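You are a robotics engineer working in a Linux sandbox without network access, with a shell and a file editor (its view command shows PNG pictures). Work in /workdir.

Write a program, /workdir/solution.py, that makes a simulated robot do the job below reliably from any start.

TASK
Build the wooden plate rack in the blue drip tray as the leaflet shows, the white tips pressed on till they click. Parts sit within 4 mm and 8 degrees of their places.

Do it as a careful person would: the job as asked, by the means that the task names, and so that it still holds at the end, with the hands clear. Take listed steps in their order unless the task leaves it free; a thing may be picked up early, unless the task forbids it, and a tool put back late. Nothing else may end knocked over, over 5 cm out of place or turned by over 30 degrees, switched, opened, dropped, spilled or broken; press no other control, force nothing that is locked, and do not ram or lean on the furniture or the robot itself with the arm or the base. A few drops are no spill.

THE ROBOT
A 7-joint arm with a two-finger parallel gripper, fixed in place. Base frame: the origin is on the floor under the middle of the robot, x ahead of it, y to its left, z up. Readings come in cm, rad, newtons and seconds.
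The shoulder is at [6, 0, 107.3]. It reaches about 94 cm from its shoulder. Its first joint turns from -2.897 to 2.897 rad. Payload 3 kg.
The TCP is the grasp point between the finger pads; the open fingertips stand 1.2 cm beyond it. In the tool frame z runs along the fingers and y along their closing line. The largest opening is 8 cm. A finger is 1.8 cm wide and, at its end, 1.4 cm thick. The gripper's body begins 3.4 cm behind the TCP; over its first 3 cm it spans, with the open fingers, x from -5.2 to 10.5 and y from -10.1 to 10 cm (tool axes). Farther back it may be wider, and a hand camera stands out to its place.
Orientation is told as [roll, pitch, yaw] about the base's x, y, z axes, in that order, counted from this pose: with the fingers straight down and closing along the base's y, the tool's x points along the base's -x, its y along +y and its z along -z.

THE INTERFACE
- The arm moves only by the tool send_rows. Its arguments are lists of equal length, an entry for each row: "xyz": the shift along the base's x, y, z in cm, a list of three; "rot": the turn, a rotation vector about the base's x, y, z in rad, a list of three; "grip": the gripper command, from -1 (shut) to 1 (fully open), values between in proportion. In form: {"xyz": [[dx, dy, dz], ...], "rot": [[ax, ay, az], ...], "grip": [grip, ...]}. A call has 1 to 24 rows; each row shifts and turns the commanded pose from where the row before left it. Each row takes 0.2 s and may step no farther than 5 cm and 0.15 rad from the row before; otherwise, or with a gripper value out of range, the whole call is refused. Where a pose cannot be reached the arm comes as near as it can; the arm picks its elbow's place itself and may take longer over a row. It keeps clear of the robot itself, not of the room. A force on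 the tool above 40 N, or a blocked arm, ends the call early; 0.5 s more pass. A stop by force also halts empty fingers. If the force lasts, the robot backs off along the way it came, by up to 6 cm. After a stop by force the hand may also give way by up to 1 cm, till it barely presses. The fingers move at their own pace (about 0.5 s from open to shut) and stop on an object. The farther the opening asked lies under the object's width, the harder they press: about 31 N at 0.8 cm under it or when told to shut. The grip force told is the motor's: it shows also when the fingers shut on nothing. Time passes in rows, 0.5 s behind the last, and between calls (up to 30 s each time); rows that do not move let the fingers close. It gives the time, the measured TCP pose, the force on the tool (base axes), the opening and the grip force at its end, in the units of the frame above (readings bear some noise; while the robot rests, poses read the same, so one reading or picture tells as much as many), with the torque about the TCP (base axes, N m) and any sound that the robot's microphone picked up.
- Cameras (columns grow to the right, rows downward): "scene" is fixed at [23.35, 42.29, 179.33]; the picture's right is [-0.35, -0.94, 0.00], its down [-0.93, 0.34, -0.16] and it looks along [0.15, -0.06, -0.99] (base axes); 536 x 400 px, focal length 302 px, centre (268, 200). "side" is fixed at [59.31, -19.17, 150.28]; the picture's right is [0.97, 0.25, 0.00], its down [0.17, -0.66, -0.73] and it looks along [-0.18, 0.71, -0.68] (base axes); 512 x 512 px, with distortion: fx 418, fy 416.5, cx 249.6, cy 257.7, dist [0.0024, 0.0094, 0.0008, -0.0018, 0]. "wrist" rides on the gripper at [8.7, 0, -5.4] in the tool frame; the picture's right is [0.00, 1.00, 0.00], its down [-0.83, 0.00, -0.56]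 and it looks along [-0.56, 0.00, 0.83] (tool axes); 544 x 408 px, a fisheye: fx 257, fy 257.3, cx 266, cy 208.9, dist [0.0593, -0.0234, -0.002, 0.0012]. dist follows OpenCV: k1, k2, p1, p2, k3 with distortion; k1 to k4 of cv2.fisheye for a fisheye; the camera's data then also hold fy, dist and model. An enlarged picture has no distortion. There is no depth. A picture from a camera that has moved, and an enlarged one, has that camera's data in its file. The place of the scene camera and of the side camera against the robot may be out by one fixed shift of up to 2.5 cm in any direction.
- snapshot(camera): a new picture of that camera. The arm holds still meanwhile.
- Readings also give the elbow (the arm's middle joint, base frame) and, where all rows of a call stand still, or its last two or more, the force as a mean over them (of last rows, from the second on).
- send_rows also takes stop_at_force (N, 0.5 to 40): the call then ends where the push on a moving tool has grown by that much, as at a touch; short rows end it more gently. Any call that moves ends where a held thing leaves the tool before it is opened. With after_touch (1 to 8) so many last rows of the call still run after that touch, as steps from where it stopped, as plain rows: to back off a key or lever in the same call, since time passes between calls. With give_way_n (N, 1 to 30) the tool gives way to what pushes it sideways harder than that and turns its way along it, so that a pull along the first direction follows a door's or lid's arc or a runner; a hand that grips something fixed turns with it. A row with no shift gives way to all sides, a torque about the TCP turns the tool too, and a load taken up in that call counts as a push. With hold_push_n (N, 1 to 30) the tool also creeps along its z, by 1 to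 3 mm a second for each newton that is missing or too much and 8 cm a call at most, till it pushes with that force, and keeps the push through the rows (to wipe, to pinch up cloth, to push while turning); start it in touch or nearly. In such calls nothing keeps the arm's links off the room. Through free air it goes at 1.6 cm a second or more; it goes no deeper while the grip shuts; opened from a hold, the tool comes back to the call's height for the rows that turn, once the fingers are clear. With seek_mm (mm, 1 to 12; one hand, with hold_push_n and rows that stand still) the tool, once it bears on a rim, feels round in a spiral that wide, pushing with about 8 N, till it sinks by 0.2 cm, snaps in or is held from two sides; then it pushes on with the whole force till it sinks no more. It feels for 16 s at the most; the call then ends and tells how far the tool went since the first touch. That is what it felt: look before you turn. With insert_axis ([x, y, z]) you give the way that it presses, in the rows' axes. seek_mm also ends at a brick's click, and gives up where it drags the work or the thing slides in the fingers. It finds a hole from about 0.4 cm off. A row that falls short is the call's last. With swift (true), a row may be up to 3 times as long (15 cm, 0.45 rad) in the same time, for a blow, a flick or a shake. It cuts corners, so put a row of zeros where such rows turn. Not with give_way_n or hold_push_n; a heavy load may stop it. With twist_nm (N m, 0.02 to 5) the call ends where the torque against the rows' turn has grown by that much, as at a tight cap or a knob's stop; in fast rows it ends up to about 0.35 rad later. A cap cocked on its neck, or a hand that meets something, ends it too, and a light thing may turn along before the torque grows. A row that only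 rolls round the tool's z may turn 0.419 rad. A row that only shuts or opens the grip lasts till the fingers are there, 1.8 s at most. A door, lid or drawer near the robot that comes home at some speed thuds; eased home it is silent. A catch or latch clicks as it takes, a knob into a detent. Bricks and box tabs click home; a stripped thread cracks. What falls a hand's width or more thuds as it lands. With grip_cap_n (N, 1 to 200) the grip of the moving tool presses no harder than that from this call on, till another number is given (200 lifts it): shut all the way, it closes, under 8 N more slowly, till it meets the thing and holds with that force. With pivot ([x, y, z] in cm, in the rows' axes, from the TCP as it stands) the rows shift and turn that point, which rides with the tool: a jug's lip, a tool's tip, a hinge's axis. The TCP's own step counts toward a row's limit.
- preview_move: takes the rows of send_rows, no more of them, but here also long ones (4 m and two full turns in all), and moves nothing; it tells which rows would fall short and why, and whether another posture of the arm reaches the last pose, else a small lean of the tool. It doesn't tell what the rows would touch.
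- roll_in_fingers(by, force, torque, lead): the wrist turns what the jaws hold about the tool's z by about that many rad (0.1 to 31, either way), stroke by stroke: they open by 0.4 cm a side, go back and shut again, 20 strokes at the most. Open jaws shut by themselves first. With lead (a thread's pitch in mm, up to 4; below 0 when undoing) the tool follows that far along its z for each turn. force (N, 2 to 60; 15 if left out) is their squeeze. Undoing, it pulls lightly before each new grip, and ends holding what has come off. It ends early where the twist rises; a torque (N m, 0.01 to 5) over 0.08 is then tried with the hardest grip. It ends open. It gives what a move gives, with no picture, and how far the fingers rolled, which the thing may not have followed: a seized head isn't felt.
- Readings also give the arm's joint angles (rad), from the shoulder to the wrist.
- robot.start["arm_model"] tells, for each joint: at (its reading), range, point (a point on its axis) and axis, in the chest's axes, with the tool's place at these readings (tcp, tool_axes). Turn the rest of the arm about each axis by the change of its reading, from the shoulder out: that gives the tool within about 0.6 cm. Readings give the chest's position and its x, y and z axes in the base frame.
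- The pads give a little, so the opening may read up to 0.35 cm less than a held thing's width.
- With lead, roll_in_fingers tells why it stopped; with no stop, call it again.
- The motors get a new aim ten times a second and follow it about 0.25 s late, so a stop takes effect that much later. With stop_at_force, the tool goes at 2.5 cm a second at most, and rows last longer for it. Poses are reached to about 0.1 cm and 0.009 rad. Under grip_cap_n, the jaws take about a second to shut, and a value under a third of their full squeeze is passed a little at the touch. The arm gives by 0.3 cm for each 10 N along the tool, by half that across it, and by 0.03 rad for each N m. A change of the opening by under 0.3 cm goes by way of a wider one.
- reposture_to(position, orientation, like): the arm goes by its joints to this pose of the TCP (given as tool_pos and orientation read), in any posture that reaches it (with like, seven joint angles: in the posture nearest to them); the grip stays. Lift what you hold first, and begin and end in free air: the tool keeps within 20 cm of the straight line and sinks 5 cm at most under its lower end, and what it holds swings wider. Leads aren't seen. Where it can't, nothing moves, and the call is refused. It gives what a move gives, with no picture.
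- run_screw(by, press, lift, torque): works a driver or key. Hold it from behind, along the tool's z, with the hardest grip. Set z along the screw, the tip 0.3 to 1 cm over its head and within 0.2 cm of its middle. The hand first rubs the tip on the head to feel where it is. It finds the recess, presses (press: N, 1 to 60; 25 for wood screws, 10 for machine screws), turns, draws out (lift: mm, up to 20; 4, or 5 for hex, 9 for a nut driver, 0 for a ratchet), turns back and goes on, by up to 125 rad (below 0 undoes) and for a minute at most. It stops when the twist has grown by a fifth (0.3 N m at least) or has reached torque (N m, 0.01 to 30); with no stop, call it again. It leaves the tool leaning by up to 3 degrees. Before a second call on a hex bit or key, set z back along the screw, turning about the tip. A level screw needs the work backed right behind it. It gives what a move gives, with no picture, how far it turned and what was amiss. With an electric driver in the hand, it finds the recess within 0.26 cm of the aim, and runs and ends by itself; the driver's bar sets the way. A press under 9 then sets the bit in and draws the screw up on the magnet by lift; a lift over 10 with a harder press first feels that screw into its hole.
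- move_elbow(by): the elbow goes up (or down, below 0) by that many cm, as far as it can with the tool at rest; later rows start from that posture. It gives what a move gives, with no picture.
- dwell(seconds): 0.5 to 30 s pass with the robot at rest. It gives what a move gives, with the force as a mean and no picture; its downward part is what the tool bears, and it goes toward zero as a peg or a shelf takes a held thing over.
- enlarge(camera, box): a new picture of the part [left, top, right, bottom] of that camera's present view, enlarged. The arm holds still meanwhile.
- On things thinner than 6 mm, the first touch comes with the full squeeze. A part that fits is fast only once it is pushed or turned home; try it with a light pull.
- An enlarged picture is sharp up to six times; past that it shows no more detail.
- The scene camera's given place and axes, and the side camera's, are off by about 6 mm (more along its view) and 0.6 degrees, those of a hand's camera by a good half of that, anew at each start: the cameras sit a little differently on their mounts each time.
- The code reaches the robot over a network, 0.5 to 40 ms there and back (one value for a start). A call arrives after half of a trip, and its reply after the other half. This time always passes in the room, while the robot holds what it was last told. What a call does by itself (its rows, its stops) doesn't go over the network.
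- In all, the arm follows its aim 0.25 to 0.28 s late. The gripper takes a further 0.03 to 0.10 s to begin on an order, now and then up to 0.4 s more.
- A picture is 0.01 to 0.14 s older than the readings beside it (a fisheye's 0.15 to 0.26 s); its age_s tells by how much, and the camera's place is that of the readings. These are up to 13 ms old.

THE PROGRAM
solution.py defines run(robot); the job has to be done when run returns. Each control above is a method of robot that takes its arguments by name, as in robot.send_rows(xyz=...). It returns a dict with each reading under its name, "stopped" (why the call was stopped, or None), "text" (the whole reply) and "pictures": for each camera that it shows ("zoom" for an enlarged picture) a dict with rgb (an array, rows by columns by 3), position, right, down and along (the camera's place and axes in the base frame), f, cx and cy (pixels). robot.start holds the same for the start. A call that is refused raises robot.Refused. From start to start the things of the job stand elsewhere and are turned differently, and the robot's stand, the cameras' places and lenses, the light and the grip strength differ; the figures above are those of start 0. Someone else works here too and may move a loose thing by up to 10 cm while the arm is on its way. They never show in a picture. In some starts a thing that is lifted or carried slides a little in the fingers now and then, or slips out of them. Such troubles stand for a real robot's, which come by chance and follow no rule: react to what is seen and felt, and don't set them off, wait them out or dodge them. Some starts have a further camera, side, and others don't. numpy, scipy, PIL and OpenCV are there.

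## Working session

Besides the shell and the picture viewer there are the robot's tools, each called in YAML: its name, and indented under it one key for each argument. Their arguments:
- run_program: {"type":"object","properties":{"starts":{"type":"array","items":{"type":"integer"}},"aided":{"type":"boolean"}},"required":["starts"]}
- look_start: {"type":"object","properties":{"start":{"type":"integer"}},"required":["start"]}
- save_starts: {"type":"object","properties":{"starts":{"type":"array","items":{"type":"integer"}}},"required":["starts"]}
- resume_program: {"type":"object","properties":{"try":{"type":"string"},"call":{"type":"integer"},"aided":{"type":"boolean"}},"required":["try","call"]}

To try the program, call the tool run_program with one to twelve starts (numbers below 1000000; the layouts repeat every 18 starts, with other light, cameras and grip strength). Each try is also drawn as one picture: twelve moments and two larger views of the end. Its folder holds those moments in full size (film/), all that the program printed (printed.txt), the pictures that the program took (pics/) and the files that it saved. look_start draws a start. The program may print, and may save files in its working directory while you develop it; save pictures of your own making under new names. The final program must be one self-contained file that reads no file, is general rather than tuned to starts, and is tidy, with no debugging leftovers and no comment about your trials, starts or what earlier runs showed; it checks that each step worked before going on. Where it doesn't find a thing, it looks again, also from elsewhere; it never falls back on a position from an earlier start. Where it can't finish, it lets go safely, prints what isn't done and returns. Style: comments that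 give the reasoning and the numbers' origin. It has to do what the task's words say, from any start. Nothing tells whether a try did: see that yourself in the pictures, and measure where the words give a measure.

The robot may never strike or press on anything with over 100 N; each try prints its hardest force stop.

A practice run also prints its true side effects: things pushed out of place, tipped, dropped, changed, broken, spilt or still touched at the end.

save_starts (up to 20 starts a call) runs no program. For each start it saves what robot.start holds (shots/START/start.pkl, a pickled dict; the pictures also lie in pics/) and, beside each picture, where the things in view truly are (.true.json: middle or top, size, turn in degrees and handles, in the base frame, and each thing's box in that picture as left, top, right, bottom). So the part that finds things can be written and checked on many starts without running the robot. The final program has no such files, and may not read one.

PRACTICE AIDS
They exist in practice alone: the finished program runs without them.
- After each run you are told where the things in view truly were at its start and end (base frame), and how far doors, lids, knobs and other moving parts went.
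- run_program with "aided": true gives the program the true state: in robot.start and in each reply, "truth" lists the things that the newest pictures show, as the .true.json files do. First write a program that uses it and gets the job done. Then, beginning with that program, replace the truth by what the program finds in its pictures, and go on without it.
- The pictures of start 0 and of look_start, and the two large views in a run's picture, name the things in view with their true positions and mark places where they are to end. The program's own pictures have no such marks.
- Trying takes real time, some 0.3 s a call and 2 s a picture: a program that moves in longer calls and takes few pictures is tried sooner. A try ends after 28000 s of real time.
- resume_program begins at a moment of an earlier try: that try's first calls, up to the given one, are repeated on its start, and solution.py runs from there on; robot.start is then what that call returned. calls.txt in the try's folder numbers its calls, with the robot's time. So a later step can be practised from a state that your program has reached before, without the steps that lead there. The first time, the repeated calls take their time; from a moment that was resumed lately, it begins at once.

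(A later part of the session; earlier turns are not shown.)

run_program:
  starts: [0,1,2,3,4,5,6,7,8]

```text
start 0: the program ran to its end; ended at 25 s after 18 calls; force stops 0; side effects: none; picture: runs/009_start0/film.png
truly, at the start (base frame, cm): blue drip tray middle [51.6, 58.1, 74.8], turned -45.0 degrees; rack foot middle [28.5, 62.3, 76.0], turned -52.0 degrees; rack rail middle [40.3, 42.9, 75.0], turned -45.0 degrees; pale dowel middle [11.4, 67.1, 78.8], turned -61.0 degrees; pale dowel middle [13.9, 62.7, 78.8], turned -61.0 degrees; pale dowel middle [15.8, 69.5, 78.8], turned -61.0 degrees; pale dowel middle [18.2, 65.1, 78.8], turned -61.0 degrees; pale dowel middle [20.2, 71.9, 78.8], turned -61.0 degrees; dark peg middle [22.6, 67.6, 80.5], turned -61.0 degrees; rack foot middle [66.6, 45.9, 76.0], turned -38.0 degrees; rack rail middle [41.0, 48.5, 75.0], turned -43.0 degrees; pale dowel middle [61.8, 24.2, 78.8], turned -14.0 degrees; pale dowel middle [66.6, 23.0, 78.8], turned -14.0 degrees; pale dowel middle [63.0, 29.0, 78.8], turned -14.0 degrees; pale dowel middle [67.8, 27.9, 78.8], turned -14.0 degrees; pale dowel middle [64.2, 33.9, 78.8], turned -14.0 degrees
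truly, at the end (base frame, cm): blue drip tray middle [51.6, 58.1, 74.8], turned -45.0 degrees; rack foot middle [28.5, 62.3, 76.0], turned -52.0 degrees; rack rail middle [40.3, 42.9, 75.0], turned -45.0 degrees; pale dowel middle [11.4, 67.1, 78.8], turned -61.0 degrees; pale dowel middle [13.9, 62.7, 78.8], turned -61.0 degrees; pale dowel middle [15.8, 69.5, 78.8], turned -61.0 degrees; pale dowel middle [18.2, 65.1, 78.8], turned -61.0 degrees; pale dowel middle [20.2, 71.9, 78.8], turned -61.0 degrees; dark peg middle [22.6, 67.6, 80.5], turned -61.0 degrees; rack foot middle [66.6, 45.9, 76.0], turned -38.0 degrees; rack rail middle [41.0, 48.5, 75.0], turned -43.0 degrees; pale dowel middle [61.8, 24.2, 78.8], turned -14.0 degrees; pale dowel middle [66.6, 23.0, 78.8], turned -14.0 degrees; pale dowel middle [63.0, 29.0, 78.8], turned -14.0 degrees; pale dowel middle [67.8, 27.9, 78.8], turned -14.0 degrees; pale dowel middle [64.2, 33.9, 78.8], turned -14.0 degrees
[(np.float64(0.89), array([52.2, 58.4, 74.3]), array([52.4, 58.5, 74.2])), (np.float64(0.77), array([53. , 57.6, 74.3]), array([53.5, 57.9, 72.4]))]
0.8920368916264519 [51.46787569 58.58135898 73.70901348] -45.00000000000002 8.666561841964722
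67.04242944717407

start 1: the program ran to its end; ended at 26 s after 18 calls; force stops 0; side effects: none; picture: runs/009_start1/film.png
truly, at the start (base frame, cm): blue drip tray middle [46.1, 55.4, 74.8], turned -49.0 degrees; rack foot middle [32.5, 71.9, 76.0], turned 134.0 degrees; rack rail middle [19.8, 49.7, 75.0], turned 136.0 degrees; pale dowel middle [10.8, 75.0, 78.8], turned -58.0 degrees; pale dowel middle [13.5, 70.8, 78.8], turned -58.0 degrees; pale dowel middle [15.1, 77.7, 78.8], turned -58.0 degrees; pale dowel middle [17.7, 73.5, 78.8], turned -58.0 degrees; pale dowel middle [19.3, 80.4, 78.8], turned -58.0 degrees; dark peg middle [22.0, 76.2, 80.5], turned -58.0 degrees; rack foot middle [68.5, 40.3, 76.0], turned -38.0 degrees; rack rail middle [29.3, 48.6, 75.0], turned -41.0 degrees; pale dowel middle [47.7, 27.8, 78.8], turned -46.0 degrees; pale dowel middle [51.2, 24.2, 78.8], turned -46.0 degrees; pale dowel middle [51.3, 31.3, 78.8], turned -46.0 degrees; pale dowel middle [54.8, 27.7, 78.8], turned -46.0 degrees; pale dowel middle [54.9, 34.8, 78.8], turned -46.0 degrees
truly, at the end (base frame, cm): blue drip tray middle [46.1, 55.4, 74.8], turned -49.0 degrees; rack foot middle [32.5, 71.9, 76.0], turned 134.0 degrees; rack rail middle [19.8, 49.7, 75.0], turned 136.0 degrees; pale dowel middle [10.8, 75.0, 78.8], turned -58.0 degrees; pale dowel middle [13.5, 70.8, 78.8], turned -58.0 degrees; pale dowel middle [15.1, 77.7, 78.8], turned -58.0 degrees; pale dowel middle [17.7, 73.5, 78.8], turned -58.0 degrees; pale dowel middle [19.3, 80.4, 78.8], turned -58.0 degrees; dark peg middle [22.0, 76.2, 80.5], turned -58.0 degrees; rack foot middle [68.5, 40.3, 76.0], turned -38.0 degrees; rack rail middle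 [29.3, 48.6, 75.0], turned -41.0 degrees; pale dowel middle [47.7, 27.8, 78.8], turned -46.0 degrees; pale dowel middle [51.2, 24.2, 78.8], turned -46.0 degrees; pale dowel middle [51.3, 31.3, 78.8], turned -46.0 degrees; pale dowel middle [54.8, 27.7, 78.8], turned -46.0 degrees; pale dowel middle [54.9, 34.8, 78.8], turned -46.0 degrees
[(np.float64(0.81), array([46.1, 55.2, 74.3]), array([46.3, 55.4, 74.1])), (np.float64(0.94), array([46.4, 54.6, 74.3]), array([46.4, 55.2, 72.6]))]
0.7745686343678118 [46.06863599 56.08002007 72.57441652] -49.53777313232424 8.349969148635864
56.680134773254395

start 2: the program ran to its end; ended at 26 s after 18 calls; force stops 0; side effects: none; picture: runs/009_start2/film.png
truly, at the start (base frame, cm): blue drip tray middle [51.6, 52.5, 74.8], turned -41.0 degrees; rack foot middle [29.8, 60.9, 76.0], turned -47.0 degrees; rack rail middle [32.4, 39.6, 75.0], turned 134.0 degrees; pale dowel middle [22.7, 70.6, 78.8], turned -33.0 degrees; pale dowel middle [26.9, 67.9, 78.8], turned -33.0 degrees; pale dowel middle [25.4, 74.8, 78.8], turned -33.0 degrees; pale dowel middle [29.6, 72.1, 78.8], turned -33.0 degrees; pale dowel middle [28.1, 79.0, 78.8], turned -33.0 degrees; dark peg middle [32.3, 76.3, 80.5], turned -33.0 degrees; rack foot middle [63.1, 36.9, 76.0], turned -44.0 degrees; rack rail middle [44.1, 36.5, 75.0], turned -45.0 degrees; pale dowel middle [61.7, 26.6, 78.8], turned -81.0 degrees; pale dowel middle [62.5, 21.7, 78.8], turned -81.0 degrees; pale dowel middle [66.7, 27.4, 78.8], turned -81.0 degrees; pale dowel middle [67.4, 22.5, 78.8], turned -81.0 degrees; pale dowel middle [71.6, 28.2, 78.8], turned -81.0 degrees
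truly, at the end (base frame, cm): blue drip tray middle [51.6, 52.5, 74.8], turned -41.0 degrees; rack foot middle [29.8, 60.9, 76.0], turned -47.0 degrees; rack rail middle [32.4, 39.6, 75.0], turned 134.0 degrees; pale dowel middle [22.7, 70.6, 78.8], turned -33.0 degrees; pale dowel middle [26.9, 67.9, 78.8], turned -33.0 degrees; pale dowel middle [25.4, 74.8, 78.8], turned -33.0 degrees; pale dowel middle [29.6, 72.1, 78.8], turned -33.0 degrees; pale dowel middle [28.1, 79.0, 78.8], turned -33.0 degrees; dark peg middle [32.3, 76.3, 80.5], turned -33.0 degrees; rack foot middle [63.1, 36.9, 76.0], turned -44.0 degrees; rack rail middle [44.1, 36.5, 75.0], turned -45.0 degrees; pale dowel middle [61.7, 26.6, 78.8], turned -81.0 degrees; pale dowel middle [62.5, 21.7, 78.8], turned -81.0 degrees; pale dowel middle [66.7, 27.4, 78.8], turned -81.0 degrees; pale dowel middle [67.4, 22.5, 78.8], turned -81.0 degrees; pale dowel middle [71.6, 28.2, 78.8], turned -81.0 degrees
[(np.float64(0.89), array([51.7, 53. , 74.3]), array([51.8, 53.1, 74.1])), (np.float64(-0.48), array([48.3, 64.2, 74.3]), array([ 89.4, 123.5, -59.9]))]
0.7827787675161294 [51.10821933 52.96228258 72.96456881] -41.1859245300293 7.414736747741699
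58.332035303115845

start 3: the program ran to its end; ended at 25 s after 18 calls; force stops 0; side effects: none; picture: runs/009_start3/film.png
truly, at the start (base frame, cm): blue drip tray middle [53.4, 47.0, 74.8], turned -44.0 degrees; rack foot middle [38.6, 71.5, 76.0], turned -165.0 degrees; rack rail middle [35.8, 33.7, 75.0], turned -39.0 degrees; pale dowel middle [23.7, 57.4, 78.8], turned -29.0 degrees; pale dowel middle [28.1, 55.0, 78.8], turned -29.0 degrees; pale dowel middle [26.1, 61.7, 78.8], turned -29.0 degrees; pale dowel middle [30.5, 59.3, 78.8], turned -29.0 degrees; pale dowel middle [28.6, 66.1, 78.8], turned -29.0 degrees; dark peg middle [32.9, 63.7, 80.5], turned -29.0 degrees; rack foot middle [58.0, 24.6, 76.0], turned -52.0 degrees; rack rail middle [43.0, 36.8, 75.0], turned -44.0 degrees; pale dowel middle [59.9, 12.8, 78.8], turned -42.0 degrees; pale dowel middle [63.6, 9.4, 78.8], turned -42.0 degrees; pale dowel middle [63.2, 16.5, 78.8], turned -42.0 degrees; pale dowel middle [66.9, 13.1, 78.8], turned -42.0 degrees; pale dowel middle [66.5, 20.2, 78.8], turned -42.0 degrees
truly, at the end (base frame, cm): blue drip tray middle [53.4, 47.0, 74.8], turned -44.0 degrees; rack foot middle [38.6, 71.5, 76.0], turned -165.0 degrees; rack rail middle [35.8, 33.7, 75.0], turned -39.0 degrees; pale dowel middle [23.7, 57.4, 78.8], turned -29.0 degrees; pale dowel middle [28.1, 55.0, 78.8], turned -29.0 degrees; pale dowel middle [26.1, 61.7, 78.8], turned -29.0 degrees; pale dowel middle [30.5, 59.3, 78.8], turned -29.0 degrees; pale dowel middle [28.6, 66.1, 78.8], turned -29.0 degrees; dark peg middle [32.9, 63.7, 80.5], turned -29.0 degrees; rack foot middle [58.0, 24.6, 76.0], turned -52.0 degrees; rack rail middle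 [43.0, 36.8, 75.0], turned -44.0 degrees; pale dowel middle [59.9, 12.8, 78.8], turned -42.0 degrees; pale dowel middle [63.6, 9.4, 78.8], turned -42.0 degrees; pale dowel middle [63.2, 16.5, 78.8], turned -42.0 degrees; pale dowel middle [66.9, 13.1, 78.8], turned -42.0 degrees; pale dowel middle [66.5, 20.2, 78.8], turned -42.0 degrees
[(np.float64(0.04), array([44.6, 45.6, 74.3]), array([55.9, 46.1, 62.6])), (np.float64(0.91), array([53.3, 47.1, 74.3]), array([53.5, 48.2, 71.7]))]
0.5951224994401855 [52.99283946 47.45790356 72.09351924] -44.833152770996094 6.636719465255737
55.578736305236816

start 4: the program ran to its end; ended at 25 s after 18 calls; force stops 0; side effects: none; picture: runs/009_start4/film.png
truly, at the start (base frame, cm): blue drip tray middle [62.8, 52.0, 74.8], turned -48.0 degrees; rack foot middle [48.8, 68.5, 76.0], turned -55.0 degrees; rack rail middle [45.0, 39.7, 75.0], turned -39.0 degrees; pale dowel middle [27.6, 63.7, 78.8], turned -42.0 degrees; pale dowel middle [31.3, 60.3, 78.8], turned -42.0 degrees; pale dowel middle [31.0, 67.4, 78.8], turned -42.0 degrees; pale dowel middle [34.7, 64.0, 78.8], turned -42.0 degrees; pale dowel middle [34.4, 71.1, 78.8], turned -42.0 degrees; dark peg middle [38.1, 67.7, 80.5], turned -42.0 degrees; rack foot middle [78.6, 36.0, 76.0], turned -46.0 degrees; rack rail middle [53.4, 39.3, 75.0], turned -47.0 degrees; pale dowel middle [72.4, 20.9, 78.8], turned -39.0 degrees; pale dowel middle [76.3, 17.7, 78.8], turned -39.0 degrees; pale dowel middle [75.5, 24.8, 78.8], turned -39.0 degrees; pale dowel middle [79.4, 21.6, 78.8], turned -39.0 degrees; pale dowel middle [78.7, 28.7, 78.8], turned -39.0 degrees
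truly, at the end (base frame, cm): blue drip tray middle [62.8, 52.0, 74.8], turned -48.0 degrees; rack foot middle [48.8, 68.5, 76.0], turned -55.0 degrees; rack rail middle [45.0, 39.7, 75.0], turned -39.0 degrees; pale dowel middle [27.6, 63.7, 78.8], turned -42.0 degrees; pale dowel middle [31.3, 60.3, 78.8], turned -42.0 degrees; pale dowel middle [31.0, 67.4, 78.8], turned -42.0 degrees; pale dowel middle [34.7, 64.0, 78.8], turned -42.0 degrees; pale dowel middle [34.4, 71.1, 78.8], turned -42.0 degrees; dark peg middle [38.1, 67.7, 80.5], turned -42.0 degrees; rack foot middle [78.6, 36.0, 76.0], turned -46.0 degrees; rack rail middle [53.4, 39.3, 75.0], turned -47.0 degrees; pale dowel middle [72.4, 20.9, 78.8], turned -39.0 degrees; pale dowel middle [76.3, 17.7, 78.8], turned -39.0 degrees; pale dowel middle [75.5, 24.8, 78.8], turned -39.0 degrees; pale dowel middle [79.4, 21.6, 78.8], turned -39.0 degrees; pale dowel middle [78.7, 28.7, 78.8], turned -39.0 degrees
[(np.float64(0.78), array([62.7, 52.1, 74.3]), array([62.9, 52.2, 74.1])), (np.float64(0.87), array([64.6, 52.2, 74.3]), array([64.9, 52.8, 71.7]))]
0.7086920949361302 [62.65797342 52.62128804 73.05799773] -47.904691159725196 9.386680126190186
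67.04429650306702

start 5: the program ran to its end; ended at 25 s after 18 calls; force stops 0; side effects: none; picture: runs/009_start5/film.png
truly, at the start (base frame, cm): blue drip tray middle [49.1, 51.3, 74.8], turned -45.0 degrees; rack foot middle [29.1, 62.8, 76.0], turned -48.0 degrees; rack rail middle [32.3, 40.0, 75.0], turned -50.0 degrees; pale dowel middle [15.6, 64.3, 78.8], turned -46.0 degrees; pale dowel middle [19.0, 60.7, 78.8], turned -46.0 degrees; pale dowel middle [19.2, 67.8, 78.8], turned -46.0 degrees; pale dowel middle [22.7, 64.2, 78.8], turned -46.0 degrees; pale dowel middle [22.8, 71.3, 78.8], turned -46.0 degrees; dark peg middle [26.3, 67.6, 80.5], turned -46.0 degrees; rack foot middle [64.3, 31.7, 76.0], turned -45.0 degrees; rack rail middle [37.1, 42.8, 75.0], turned -43.0 degrees; pale dowel middle [62.0, 17.9, 78.8], turned -35.0 degrees; pale dowel middle [66.1, 15.1, 78.8], turned -35.0 degrees; pale dowel middle [64.9, 22.0, 78.8], turned -35.0 degrees; pale dowel middle [69.0, 19.1, 78.8], turned -35.0 degrees; pale dowel middle [67.7, 26.1, 78.8], turned -35.0 degrees
truly, at the end (base frame, cm): blue drip tray middle [49.1, 51.3, 74.8], turned -45.0 degrees; rack foot middle [29.1, 62.8, 76.0], turned -48.0 degrees; rack rail middle [32.3, 40.0, 75.0], turned -50.0 degrees; pale dowel middle [15.6, 64.3, 78.8], turned -46.0 degrees; pale dowel middle [19.0, 60.7, 78.8], turned -46.0 degrees; pale dowel middle [19.2, 67.8, 78.8], turned -46.0 degrees; pale dowel middle [22.7, 64.2, 78.8], turned -46.0 degrees; pale dowel middle [22.8, 71.3, 78.8], turned -46.0 degrees; dark peg middle [26.3, 67.6, 80.5], turned -46.0 degrees; rack foot middle [64.3, 31.7, 76.0], turned -45.0 degrees; rack rail middle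 [37.1, 42.8, 75.0], turned -43.0 degrees; pale dowel middle [62.0, 17.9, 78.8], turned -35.0 degrees; pale dowel middle [66.1, 15.1, 78.8], turned -35.0 degrees; pale dowel middle [64.9, 22.0, 78.8], turned -35.0 degrees; pale dowel middle [69.0, 19.1, 78.8], turned -35.0 degrees; pale dowel middle [67.7, 26.1, 78.8], turned -35.0 degrees
[(np.float64(0.44), array([50.3, 52.1, 74.3]), array([51.4, 52.6, 72.4])), (np.float64(0.82), array([50.1, 51.7, 74.3]), array([50.4, 51.8, 71.9]))]
0.8692964436191066 [49.58734577 52.09845165 73.26371556] -45.00000000000002 8.390020370483398
53.04560327529907

start 6: the program ran to its end; ended at 26 s after 18 calls; force stops 0; side effects: none; picture: runs/009_start6/film.png
truly, at the start (base frame, cm): blue drip tray middle [55.2, 64.3, 74.8], turned -47.0 degrees; rack foot middle [37.9, 83.2, 76.0], turned -179.0 degrees; rack rail middle [40.0, 47.5, 75.0], turned -47.0 degrees; pale dowel middle [20.9, 66.5, 78.8], turned -37.0 degrees; pale dowel middle [24.9, 63.5, 78.8], turned -37.0 degrees; pale dowel middle [23.9, 70.5, 78.8], turned -37.0 degrees; pale dowel middle [27.9, 67.5, 78.8], turned -37.0 degrees; pale dowel middle [26.9, 74.5, 78.8], turned -37.0 degrees; dark peg middle [30.9, 71.4, 80.5], turned -37.0 degrees; rack foot middle [66.8, 47.7, 76.0], turned -45.0 degrees; rack rail middle [47.9, 47.1, 75.0], turned -41.0 degrees; pale dowel middle [58.1, 30.2, 78.8], turned -63.0 degrees; pale dowel middle [60.4, 25.7, 78.8], turned -63.0 degrees; pale dowel middle [62.5, 32.4, 78.8], turned -63.0 degrees; pale dowel middle [64.8, 28.0, 78.8], turned -63.0 degrees; pale dowel middle [67.0, 34.7, 78.8], turned -63.0 degrees
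truly, at the end (base frame, cm): blue drip tray middle [55.2, 64.3, 74.8], turned -47.0 degrees; rack foot middle [37.9, 83.2, 76.0], turned -179.0 degrees; rack rail middle [40.0, 47.5, 75.0], turned -47.0 degrees; pale dowel middle [20.9, 66.5, 78.8], turned -37.0 degrees; pale dowel middle [24.9, 63.5, 78.8], turned -37.0 degrees; pale dowel middle [23.9, 70.5, 78.8], turned -37.0 degrees; pale dowel middle [27.9, 67.5, 78.8], turned -37.0 degrees; pale dowel middle [26.9, 74.5, 78.8], turned -37.0 degrees; dark peg middle [30.9, 71.4, 80.5], turned -37.0 degrees; rack foot middle [66.8, 47.7, 76.0], turned -45.0 degrees; rack rail middle [47.9, 47.1, 75.0], turned -41.0 degrees; pale dowel middle [58.1, 30.2, 78.8], turned -63.0 degrees; pale dowel middle [60.4, 25.7, 78.8], turned -63.0 degrees; pale dowel middle [62.5, 32.4, 78.8], turned -63.0 degrees; pale dowel middle [64.8, 28.0, 78.8], turned -63.0 degrees; pale dowel middle [67.0, 34.7, 78.8], turned -63.0 degrees
[(np.float64(0.72), array([56.7, 63. , 74.3]), array([58.5, 67.4, 71.2])), (np.float64(0.94), array([55.6, 66.5, 74.3]), array([55.3, 65.8, 75.7]))]
0.6104865077961695 [55.34119334 67.00275213 70.57949522] -46.591140747070334 7.403078317642212
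55.17269563674927

start 7: the program ran to its end; ended at 26 s after 18 calls; force stops 0; side effects: none; picture: runs/009_start7/film.png
truly, at the start (base frame, cm): blue drip tray middle [70.8, 10.8, 74.8], turned -95.0 degrees; rack foot middle [73.1, 31.3, 76.0], turned -90.0 degrees; rack rail middle [50.2, 16.0, 75.0], turned -92.0 degrees; pale dowel middle [58.1, 45.3, 78.8], turned -110.0 degrees; pale dowel middle [56.5, 40.6, 78.8], turned -110.0 degrees; pale dowel middle [62.9, 43.6, 78.8], turned -110.0 degrees; pale dowel middle [61.2, 38.9, 78.8], turned -110.0 degrees; pale dowel middle [67.6, 41.9, 78.8], turned -110.0 degrees; dark peg middle [65.9, 37.2, 80.5], turned -110.0 degrees; rack foot middle [57.1, -26.1, 76.0], turned -93.0 degrees; rack rail middle [55.3, 13.8, 75.0], turned -93.0 degrees; pale dowel middle [50.1, -14.7, 78.8], turned -96.0 degrees; pale dowel middle [49.6, -19.7, 78.8], turned -96.0 degrees; pale dowel middle [55.0, -15.3, 78.8], turned -96.0 degrees; pale dowel middle [54.5, -20.2, 78.8], turned -96.0 degrees; pale dowel middle [60.0, -15.8, 78.8], turned -96.0 degrees
truly, at the end (base frame, cm): blue drip tray middle [70.8, 10.8, 74.8], turned -95.0 degrees; rack foot middle [73.1, 31.3, 76.0], turned -90.0 degrees; rack rail middle [50.2, 16.0, 75.0], turned -92.0 degrees; pale dowel middle [58.1, 45.3, 78.8], turned -110.0 degrees; pale dowel middle [56.5, 40.6, 78.8], turned -110.0 degrees; pale dowel middle [62.9, 43.6, 78.8], turned -110.0 degrees; pale dowel middle [61.2, 38.9, 78.8], turned -110.0 degrees; pale dowel middle [67.6, 41.9, 78.8], turned -110.0 degrees; dark peg middle [65.9, 37.2, 80.5], turned -110.0 degrees; rack foot middle [57.1, -26.1, 76.0], turned -93.0 degrees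; rack rail middle [55.3, 13.8, 75.0], turned -93.0 degrees; pale dowel middle [50.1, -14.7, 78.8], turned -96.0 degrees; pale dowel middle [49.6, -19.7, 78.8], turned -96.0 degrees; pale dowel middle [55.0, -15.3, 78.8], turned -96.0 degrees; pale dowel middle [54.5, -20.2, 78.8], turned -96.0 degrees; pale dowel middle [60.0, -15.8, 78.8], turned -96.0 degrees
[(np.float64(0.64), array([71.6, 10.2, 74.3]), array([70.6, 10.6, 75.1])), (np.float64(0.95), array([70.1, 11.4, 74.3]), array([70.2, 11.5, 74.1]))]
0.787812496893103 [71.10537715 10.76850132 74.23352476] -93.81407928466798 9.647880554199219
66.79249548912048

start 8: the program ran to its end; ended at 26 s after 18 calls; force stops 0; side effects: none; picture: runs/009_start8/film.png
truly, at the start (base frame, cm): blue drip tray middle [52.3, 62.1, 74.8], turned -45.0 degrees; rack foot middle [39.3, 75.9, 76.0], turned -42.0 degrees; rack rail middle [34.2, 51.6, 75.0], turned -47.0 degrees; pale dowel middle [20.2, 77.3, 78.8], turned -69.0 degrees; pale dowel middle [22.0, 72.6, 78.8], turned -69.0 degrees; pale dowel middle [24.8, 79.1, 78.8], turned -69.0 degrees; pale dowel middle [26.6, 74.4, 78.8], turned -69.0 degrees; pale dowel middle [29.5, 80.9, 78.8], turned -69.0 degrees; dark peg middle [31.3, 76.2, 80.5], turned -69.0 degrees; rack foot middle [61.1, 44.0, 76.0], turned -49.0 degrees; rack rail middle [42.3, 50.4, 75.0], turned -46.0 degrees; pale dowel middle [56.0, 27.8, 78.8], turned -43.0 degrees; pale dowel middle [59.7, 24.5, 78.8], turned -43.0 degrees; pale dowel middle [59.4, 31.5, 78.8], turned -43.0 degrees; pale dowel middle [63.1, 28.1, 78.8], turned -43.0 degrees; pale dowel middle [62.8, 35.2, 78.8], turned -43.0 degrees
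truly, at the end (base frame, cm): blue drip tray middle [52.3, 62.1, 74.8], turned -45.0 degrees; rack foot middle [39.3, 75.9, 76.0], turned -42.0 degrees; rack rail middle [34.2, 51.6, 75.0], turned -47.0 degrees; pale dowel middle [20.2, 77.3, 78.8], turned -69.0 degrees; pale dowel middle [22.0, 72.6, 78.8], turned -69.0 degrees; pale dowel middle [24.8, 79.1, 78.8], turned -69.0 degrees; pale dowel middle [26.6, 74.4, 78.8], turned -69.0 degrees; pale dowel middle [29.5, 80.9, 78.8], turned -69.0 degrees; dark peg middle [31.3, 76.2, 80.5], turned -69.0 degrees; rack foot middle [61.1, 44.0, 76.0], turned -49.0 degrees; rack rail middle [42.3, 50.4, 75.0], turned -46.0 degrees; pale dowel middle [56.0, 27.8, 78.8], turned -43.0 degrees; pale dowel middle [59.7, 24.5, 78.8], turned -43.0 degrees; pale dowel middle [59.4, 31.5, 78.8], turned -43.0 degrees; pale dowel middle [63.1, 28.1, 78.8], turned -43.0 degrees; pale dowel middle [62.8, 35.2, 78.8], turned -43.0 degrees
[(np.float64(0.6), array([51.4, 62. , 74.3]), array([53.7, 62.9, 72.8])), (np.float64(0.95), array([51.9, 63.8, 74.3]), array([52.1, 64.4, 72.9]))]
0.654524775143815 [52.06495774 62.76258865 72.52738376] -44.15747463703156 10.033238410949707
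66.8951644897461
```

```bash
cd /workdir && ls && wc -l src/*.py *.py && cat src/a_head.py src/b_shapes.py
```

```text
ba0.py
base.py
g1.py
g2.py
g3.py
g4.py
g5.py
m0.npy
mont.py
ov.py
pics
runs
shots
solution.py
src
start0
t1.py
   93 src/a_head.py
  169 src/b_shapes.py
   97 src/c_arm.py
  124 src/d_view.py
   52 ba0.py
   36 base.py
   18 g1.py
   23 g2.py
   44 g3.py
   35 g4.py
   28 g5.py
   15 mont.py
   18 ov.py
  516 solution.py
   33 t1.py
 1301 total
"""Builds the wooden plate rack in its drip tray, in the leaflet's order.

  1 tray   2 feet between the tray's ribs, pins away from the ring   3 rails onto the pins
  4 five dowels into the back rail   5 five into the front rail   6 dark pegs into the feet
  7 white tips onto the pegs   8 cutlery cup into the ring

The fits leave about 1 mm, but the hand camera may sit 4 mm off on its mount. So the program
first calibrates that camera on the parts, and then measures each part, its seat in the fingers
and its place by fitting edge models to enlarged pictures. Lengths are in cm, angles in rad.
"""
import itertools

import cv2
import numpy as np
from scipy.spatial.transform import Rotation

UP = np.array([0.0, 0.0, 1.0])


class Trouble(Exception):
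    """A step did not work; the caller looks again and retries, or gives up."""


# ---------------------------------------------------------------------------------------------
# Poses

def rot(vector):
    return Rotation.from_rotvec(vector).as_matrix()


def rotvec(matrix):
    return Rotation.from_matrix(matrix).as_rotvec()


def wrap(angle):
    return (angle + np.pi) % (2 * np.pi) - np.pi


def unit(v):
    return v / np.maximum(np.linalg.norm(v, axis=-1, keepdims=True), 1e-9)


class Pose:
    """A place p and the axes R (as columns) of a frame."""

    def __init__(self, p=(0, 0, 0), R=None):
        self.p = np.array(p, float)
        self.R = np.eye(3) if R is None else np.array(R, float)

    def __call__(self, points):
        return np.asarray(points, float) @ self.R.T + self.p

    def __mul__(self, other):
        return Pose(self(other.p), self.R @ other.R)

    def local(self, points):
        return (np.asarray(points, float) - self.p) @ self.R

    def inv(self):
        return Pose(-self.p @ self.R, self.R.T)

    def shifted(self, by):
        return Pose(self.p + by, self.R)

    def raised(self, by):
        return self.shifted(UP * by)

    def nudged(self, step):
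        """Shifted by step[:3] and turned about its origin by step[3:], both in its own axes."""
        return self * Pose(step[:3], rot(step[3:]))

    @property
    def yaw(self):
        return np.arctan2(self.R[1, 0], self.R[0, 0])


def flat(x, y, z, yaw=0.0):
    return Pose((x, y, z), rot(UP * yaw))


FINGERS_DOWN = np.diag([-1.0, 1.0, -1.0])  # the tool's axes at orientation [0, 0, 0]


def hand_pose(p, yaw, tilt=0.0, roll=0.0):
    """The tool at p. It tilts about its closing line; a tilt over 0 lifts the camera's side."""
    return Pose(p, Rotation.from_euler("xyz", [roll, tilt, yaw]).as_matrix() @ FINGERS_DOWN)


def hand_angles(pose):
    """The yaw, tilt and roll of hand_pose."""
    return Rotation.from_matrix(pose.R @ FINGERS_DOWN).as_euler("xyz")[::-1]


# ---------------------------------------------------------------------------------------------
# The parts' shapes, measured in calibrated close-ups. Each frame has its origin under the
# middle of the upright part; the tray's y points away from its ring.

TRAY_FLOOR = 0.4
RING_Y, RING_R, RING_TOP = -5.8, 3.3, 1.2
FOOT_X, FOOT_H, PIN_H = 12.5, 2.4, 1.6
FOOT_HOLE_Y, FRONT_PIN_Y, BACK_PIN_Y = -6.5, 0.5, 7.5
RAIL_H = 2.0
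DOWEL_XS = (-9.0, -4.5, 0.0, 4.5, 9.0)
DOWEL_H, PEG_H, SPIGOT_H, TIP_H, CUP_H = 8.5, 11.8, 0.9, 1.8, 9.0
STAND_H, STAND_FLOOR = 2.7, 0.6
STAND_HOLES = [(x, y) for y in (-5.0, 0.0, 5.0) for x in (-2.5, 2.5)]
LEAFLET_LEAN = np.radians(32)


def box(x0, x1, y0, y1, z0, z1):
    """A solid: its middle, its half sizes, and whether it is round about z."""
    low, high = np.array([x0, y0, z0], float), np.array([x1, y1, z1], float)
    return (low + high) / 2, np.abs(high - low) / 2, False


def rod(x, y, r, z0, z1):
    return box(x - r, x + r, y - r, y + r, z0, z1)[:2] + (True,)


SOLIDS = {
    "tray": [box(-15.3, 15.3, -10.3, 10.3, 0, TRAY_FLOOR), rod(0, RING_Y, RING_R, TRAY_FLOOR, RING_TOP)]
    + [box(s * 15.0, s * 15.3, -10.3, 10.3, 0, 1.6) for s in (-1, 1)]
    + [box(-15.3, 15.3, s * 10.0, s * 10.3, 0, 1.6) for s in (-1, 1)]
    + [box(s * x, s * (x + 0.35), -8, 8, 0, 0.8) for s in (-1, 1) for x in (11.05, 13.6)],
    "foot": [box(-1, 1, -9.85, 9.85, 0, FOOT_H)]
    + [rod(0, y, 0.4, FOOT_H, FOOT_H + PIN_H) for y in (FRONT_PIN_Y, BACK_PIN_Y)],
    "rail": [box(-14.3, 14.3, -1.1, 1.1, 0, RAIL_H)],
    "dowel": [rod(0, 0, 0.5, 0, DOWEL_H)],
    "peg": [rod(0, 0, 0.5, 0, PEG_H - SPIGOT_H), rod(0, 0, 0.34, PEG_H - SPIGOT_H, PEG_H)],
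    "tip": [rod(0, 0, 0.8, 0, TIP_H - 0.25)],
    "cup": [rod(0, 0, 2.8, 0, CUP_H)],
    "stand": [box(-4.2, 4.2, -6.8, 6.8, 0, STAND_H)],
    "leaflet": [box(-21.3, 21.3, 0, 0.3, 0, 30.5)],
}

# Circles that show besides the solids' outlines: (x, y, z, radius). A bore begins 0.13 under
# the top face, where its countersink ends.
CIRCLES = {
    "rail": [(x, 0, RAIL_H - 0.13, 0.515) for x in DOWEL_XS]
    + [(x, 0, RAIL_H - 0.13, 0.445) for x in (-FOOT_X, FOOT_X)],
    "foot": [(0, FOOT_HOLE_Y, FOOT_H - 0.13, 0.52)],
    "stand": [(x, y, STAND_H, 0.655) for x, y in STAND_HOLES],
    "cup": [(0, 0, CUP_H, 2.8), (0, 0, CUP_H, 2.49)],
}


def hand_solids(opening):
    """The gripper in the tool frame, from the data sheet and from side views of it."""
    w = opening / 2
    fingers = [b for s in (-1, 1) for b in (
        box(-0.9, 0.9, s * w, s * (w + 1.4), -0.7, 1.2),
        box(-1.0, 1.0, s * (w + 0.4), s * (w + 2.1), -1.6, -0.7),
        box(-1.1, 1.1, s * (w + 0.4), s * (w + 2.7), -3.4, -1.6))]
    body = [box(-2.2, 2.2, -10.2, 10.2, -6, -3.4), box(-3.2, 3.2, -10.4, 10.4, -11, -6),
            box(-5.3, -2.2, -4.5, 4.5, -8.5, -4.3),   # the box on its back
            box(7.9, 11.5, -1.5, 1.5, -8.5, -4.7),    # the camera
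            box(3.2, 8.5, -0.7, 0.7, -10, -6.5),      # and its bracket
            box(-5, 5, -5, 5, -27, -11)]              # the wrist
    return fingers, body


def line_edge(a, b, gap=0.5):
    """Points along an edge, with its direction at each."""
    a, b = np.array(a, float), np.array(b, float)
    n = max(int(np.linalg.norm(b - a) / gap), 8)
    share = (np.arange(n) + 1.0) / (n + 1)
    return a + share[:, None] * (b - a), np.tile(unit(b - a), (n, 1))


def arc_edge(x, y, z, r, middle=0.0, span=np.pi):
    n = int(np.clip(8 * span * np.sqrt(r / 0.5), 12, 48))
    a = middle + span * (2 * (np.arange(n) + 0.5) / n - 1)
    return (np.stack([x + r * np.cos(a), y + r * np.sin(a), z + 0 * a], 1),
            np.stack([-np.sin(a), np.cos(a), 0 * a], 1))


def box_edges(middle, half, eye):
    """The edges of the faces that are turned to the eye."""
    edges = []
    for i in range(3):
        j, k = (i + 1) % 3, (i + 2) % 3
        for sj, sk in itertools.product((-1, 1), repeat=2):
            if sj * (eye - middle)[j] > half[j] or sk * (eye - middle)[k] > half[k]:
                at, along = middle.copy(), np.eye(3)[i] * half[i]
                at[j] += sj * half[j]
                at[k] += sk * half[k]
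                edges.append(line_edge(at - along, at + along))
    return edges


def rod_edges(middle, half, eye, chamfer):
    """A rod's outline: two flanks and an arc at each end. chamfer is (bottom, top)."""
    (x, y, z), r = middle, half[0]
    ends = (z - half[2] + chamfer[0], z + half[2] - chamfer[1])
    toward = np.arctan2(eye[1] - y, eye[0] - x)
    spread = np.arccos(min(r / max(np.hypot(eye[0] - x, eye[1] - y), 1e-6), 1.0))
    edges = [line_edge(*[(x + r * np.cos(a), y + r * np.sin(a), e) for e in ends], gap=0.25)
             for a in (toward - spread, toward + spread) if spread > 0]
    for end, sign, cut in zip(ends, (-1, 1), chamfer):
        faces_eye = sign * (eye[2] - end) > 0
        side = (toward + np.pi, np.pi - spread) if faces_eye else (toward, spread)
        # Seen flatter than 45 degrees, the chamfer's inner rim makes the outline.
        grazing = abs(eye[2] - end) < np.hypot(eye[0] - x, eye[1] - y)
        if grazing:
            edges.append(arc_edge(x, y, end + sign * cut, r - cut, side[0], side[1] * 0.6))
        elif side[1] > 0:
            edges.append(arc_edge(x, y, end, r, side[0], side[1] * 0.9))
    return edges


def tray_edges(eye):
    """The tray's outline: the rounded rim of a far wall, the rounded foot of a near one."""
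    edges = []
    for turn, reach, run in ((0, 15.31, 9.3), (1, 10.3, 14.3), (2, 15.31, 9.3), (3, 10.3, 14.3)):
        R = rot(UP * turn * np.pi / 2)
        out, z = (reach, 1.47) if eye @ R[:, 0] < reach else (reach - 0.17, 0.18)
        edges.append(line_edge(R @ (out, -run, z), R @ (out, run, z)))
    return edges


CHAMFERS = {"dowel": (0.1, 0.1), "peg": (0.1, 0.06), "foot": (0.0, 0.12), "tip": (0.08, 0.0), "cup": (0.2, 0.0)}


class Thing:
    """A part or an obstacle, with the pose at which it was last seen."""

    def __init__(self, kind, pose):
        self.kind, self.pose = kind, pose
        self.solids = SOLIDS[kind]
        self.home = None      # the thing that it stands in or on; None on the bench
        self.done = False     # it is in its place in the rack

    def edges(self, eye):
        """Points and directions, in the thing's frame, of the edges that show from eye."""
        if self.kind == "tray":
            edges = tray_edges(eye)
        else:
            edges = [arc_edge(*c) for c in CIRCLES.get(self.kind, []) if eye[2] > c[2]]
            for middle, half, is_round in self.solids:
                edges += (rod_edges(middle, half, eye, CHAMFERS[self.kind]) if is_round
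                          else box_edges(middle, half, eye))
        return np.vstack([e[0] for e in edges]), np.vstack([e[1] for e in edges])

    def corners(self):
        signs = np.array(list(itertools.product((-1, 1), repeat=3)))
        return self.pose(np.vstack([middle + signs * half for middle, half, _ in self.solids]))


def blocked(eye, points, solid, margin):
    """Which of the sight lines from eye to points pass through a solid grown by margin."""
    middle, half, is_round = solid
    start, way, half = eye - middle, points - eye, half + margin
    way = np.where(np.abs(way) < 1e-9, 1e-9, way)
    t0, t1 = (-half - start) / way, (half - start) / way
    enter, leave = np.minimum(t0, t1), np.maximum(t0, t1)
    if is_round:
        a, b = (way[:, :2] ** 2).sum(1), way[:, :2] @ start[:2]
        root = np.sqrt(np.maximum(b * b - a * (start[:2] @ start[:2] - half[0] ** 2), 0))
        enter[:, 0], leave[:, 0] = (-b - root) / a, (-b + root) / a
    return np.maximum(enter.max(1), 0) < np.minimum(leave.min(1), 1)
```

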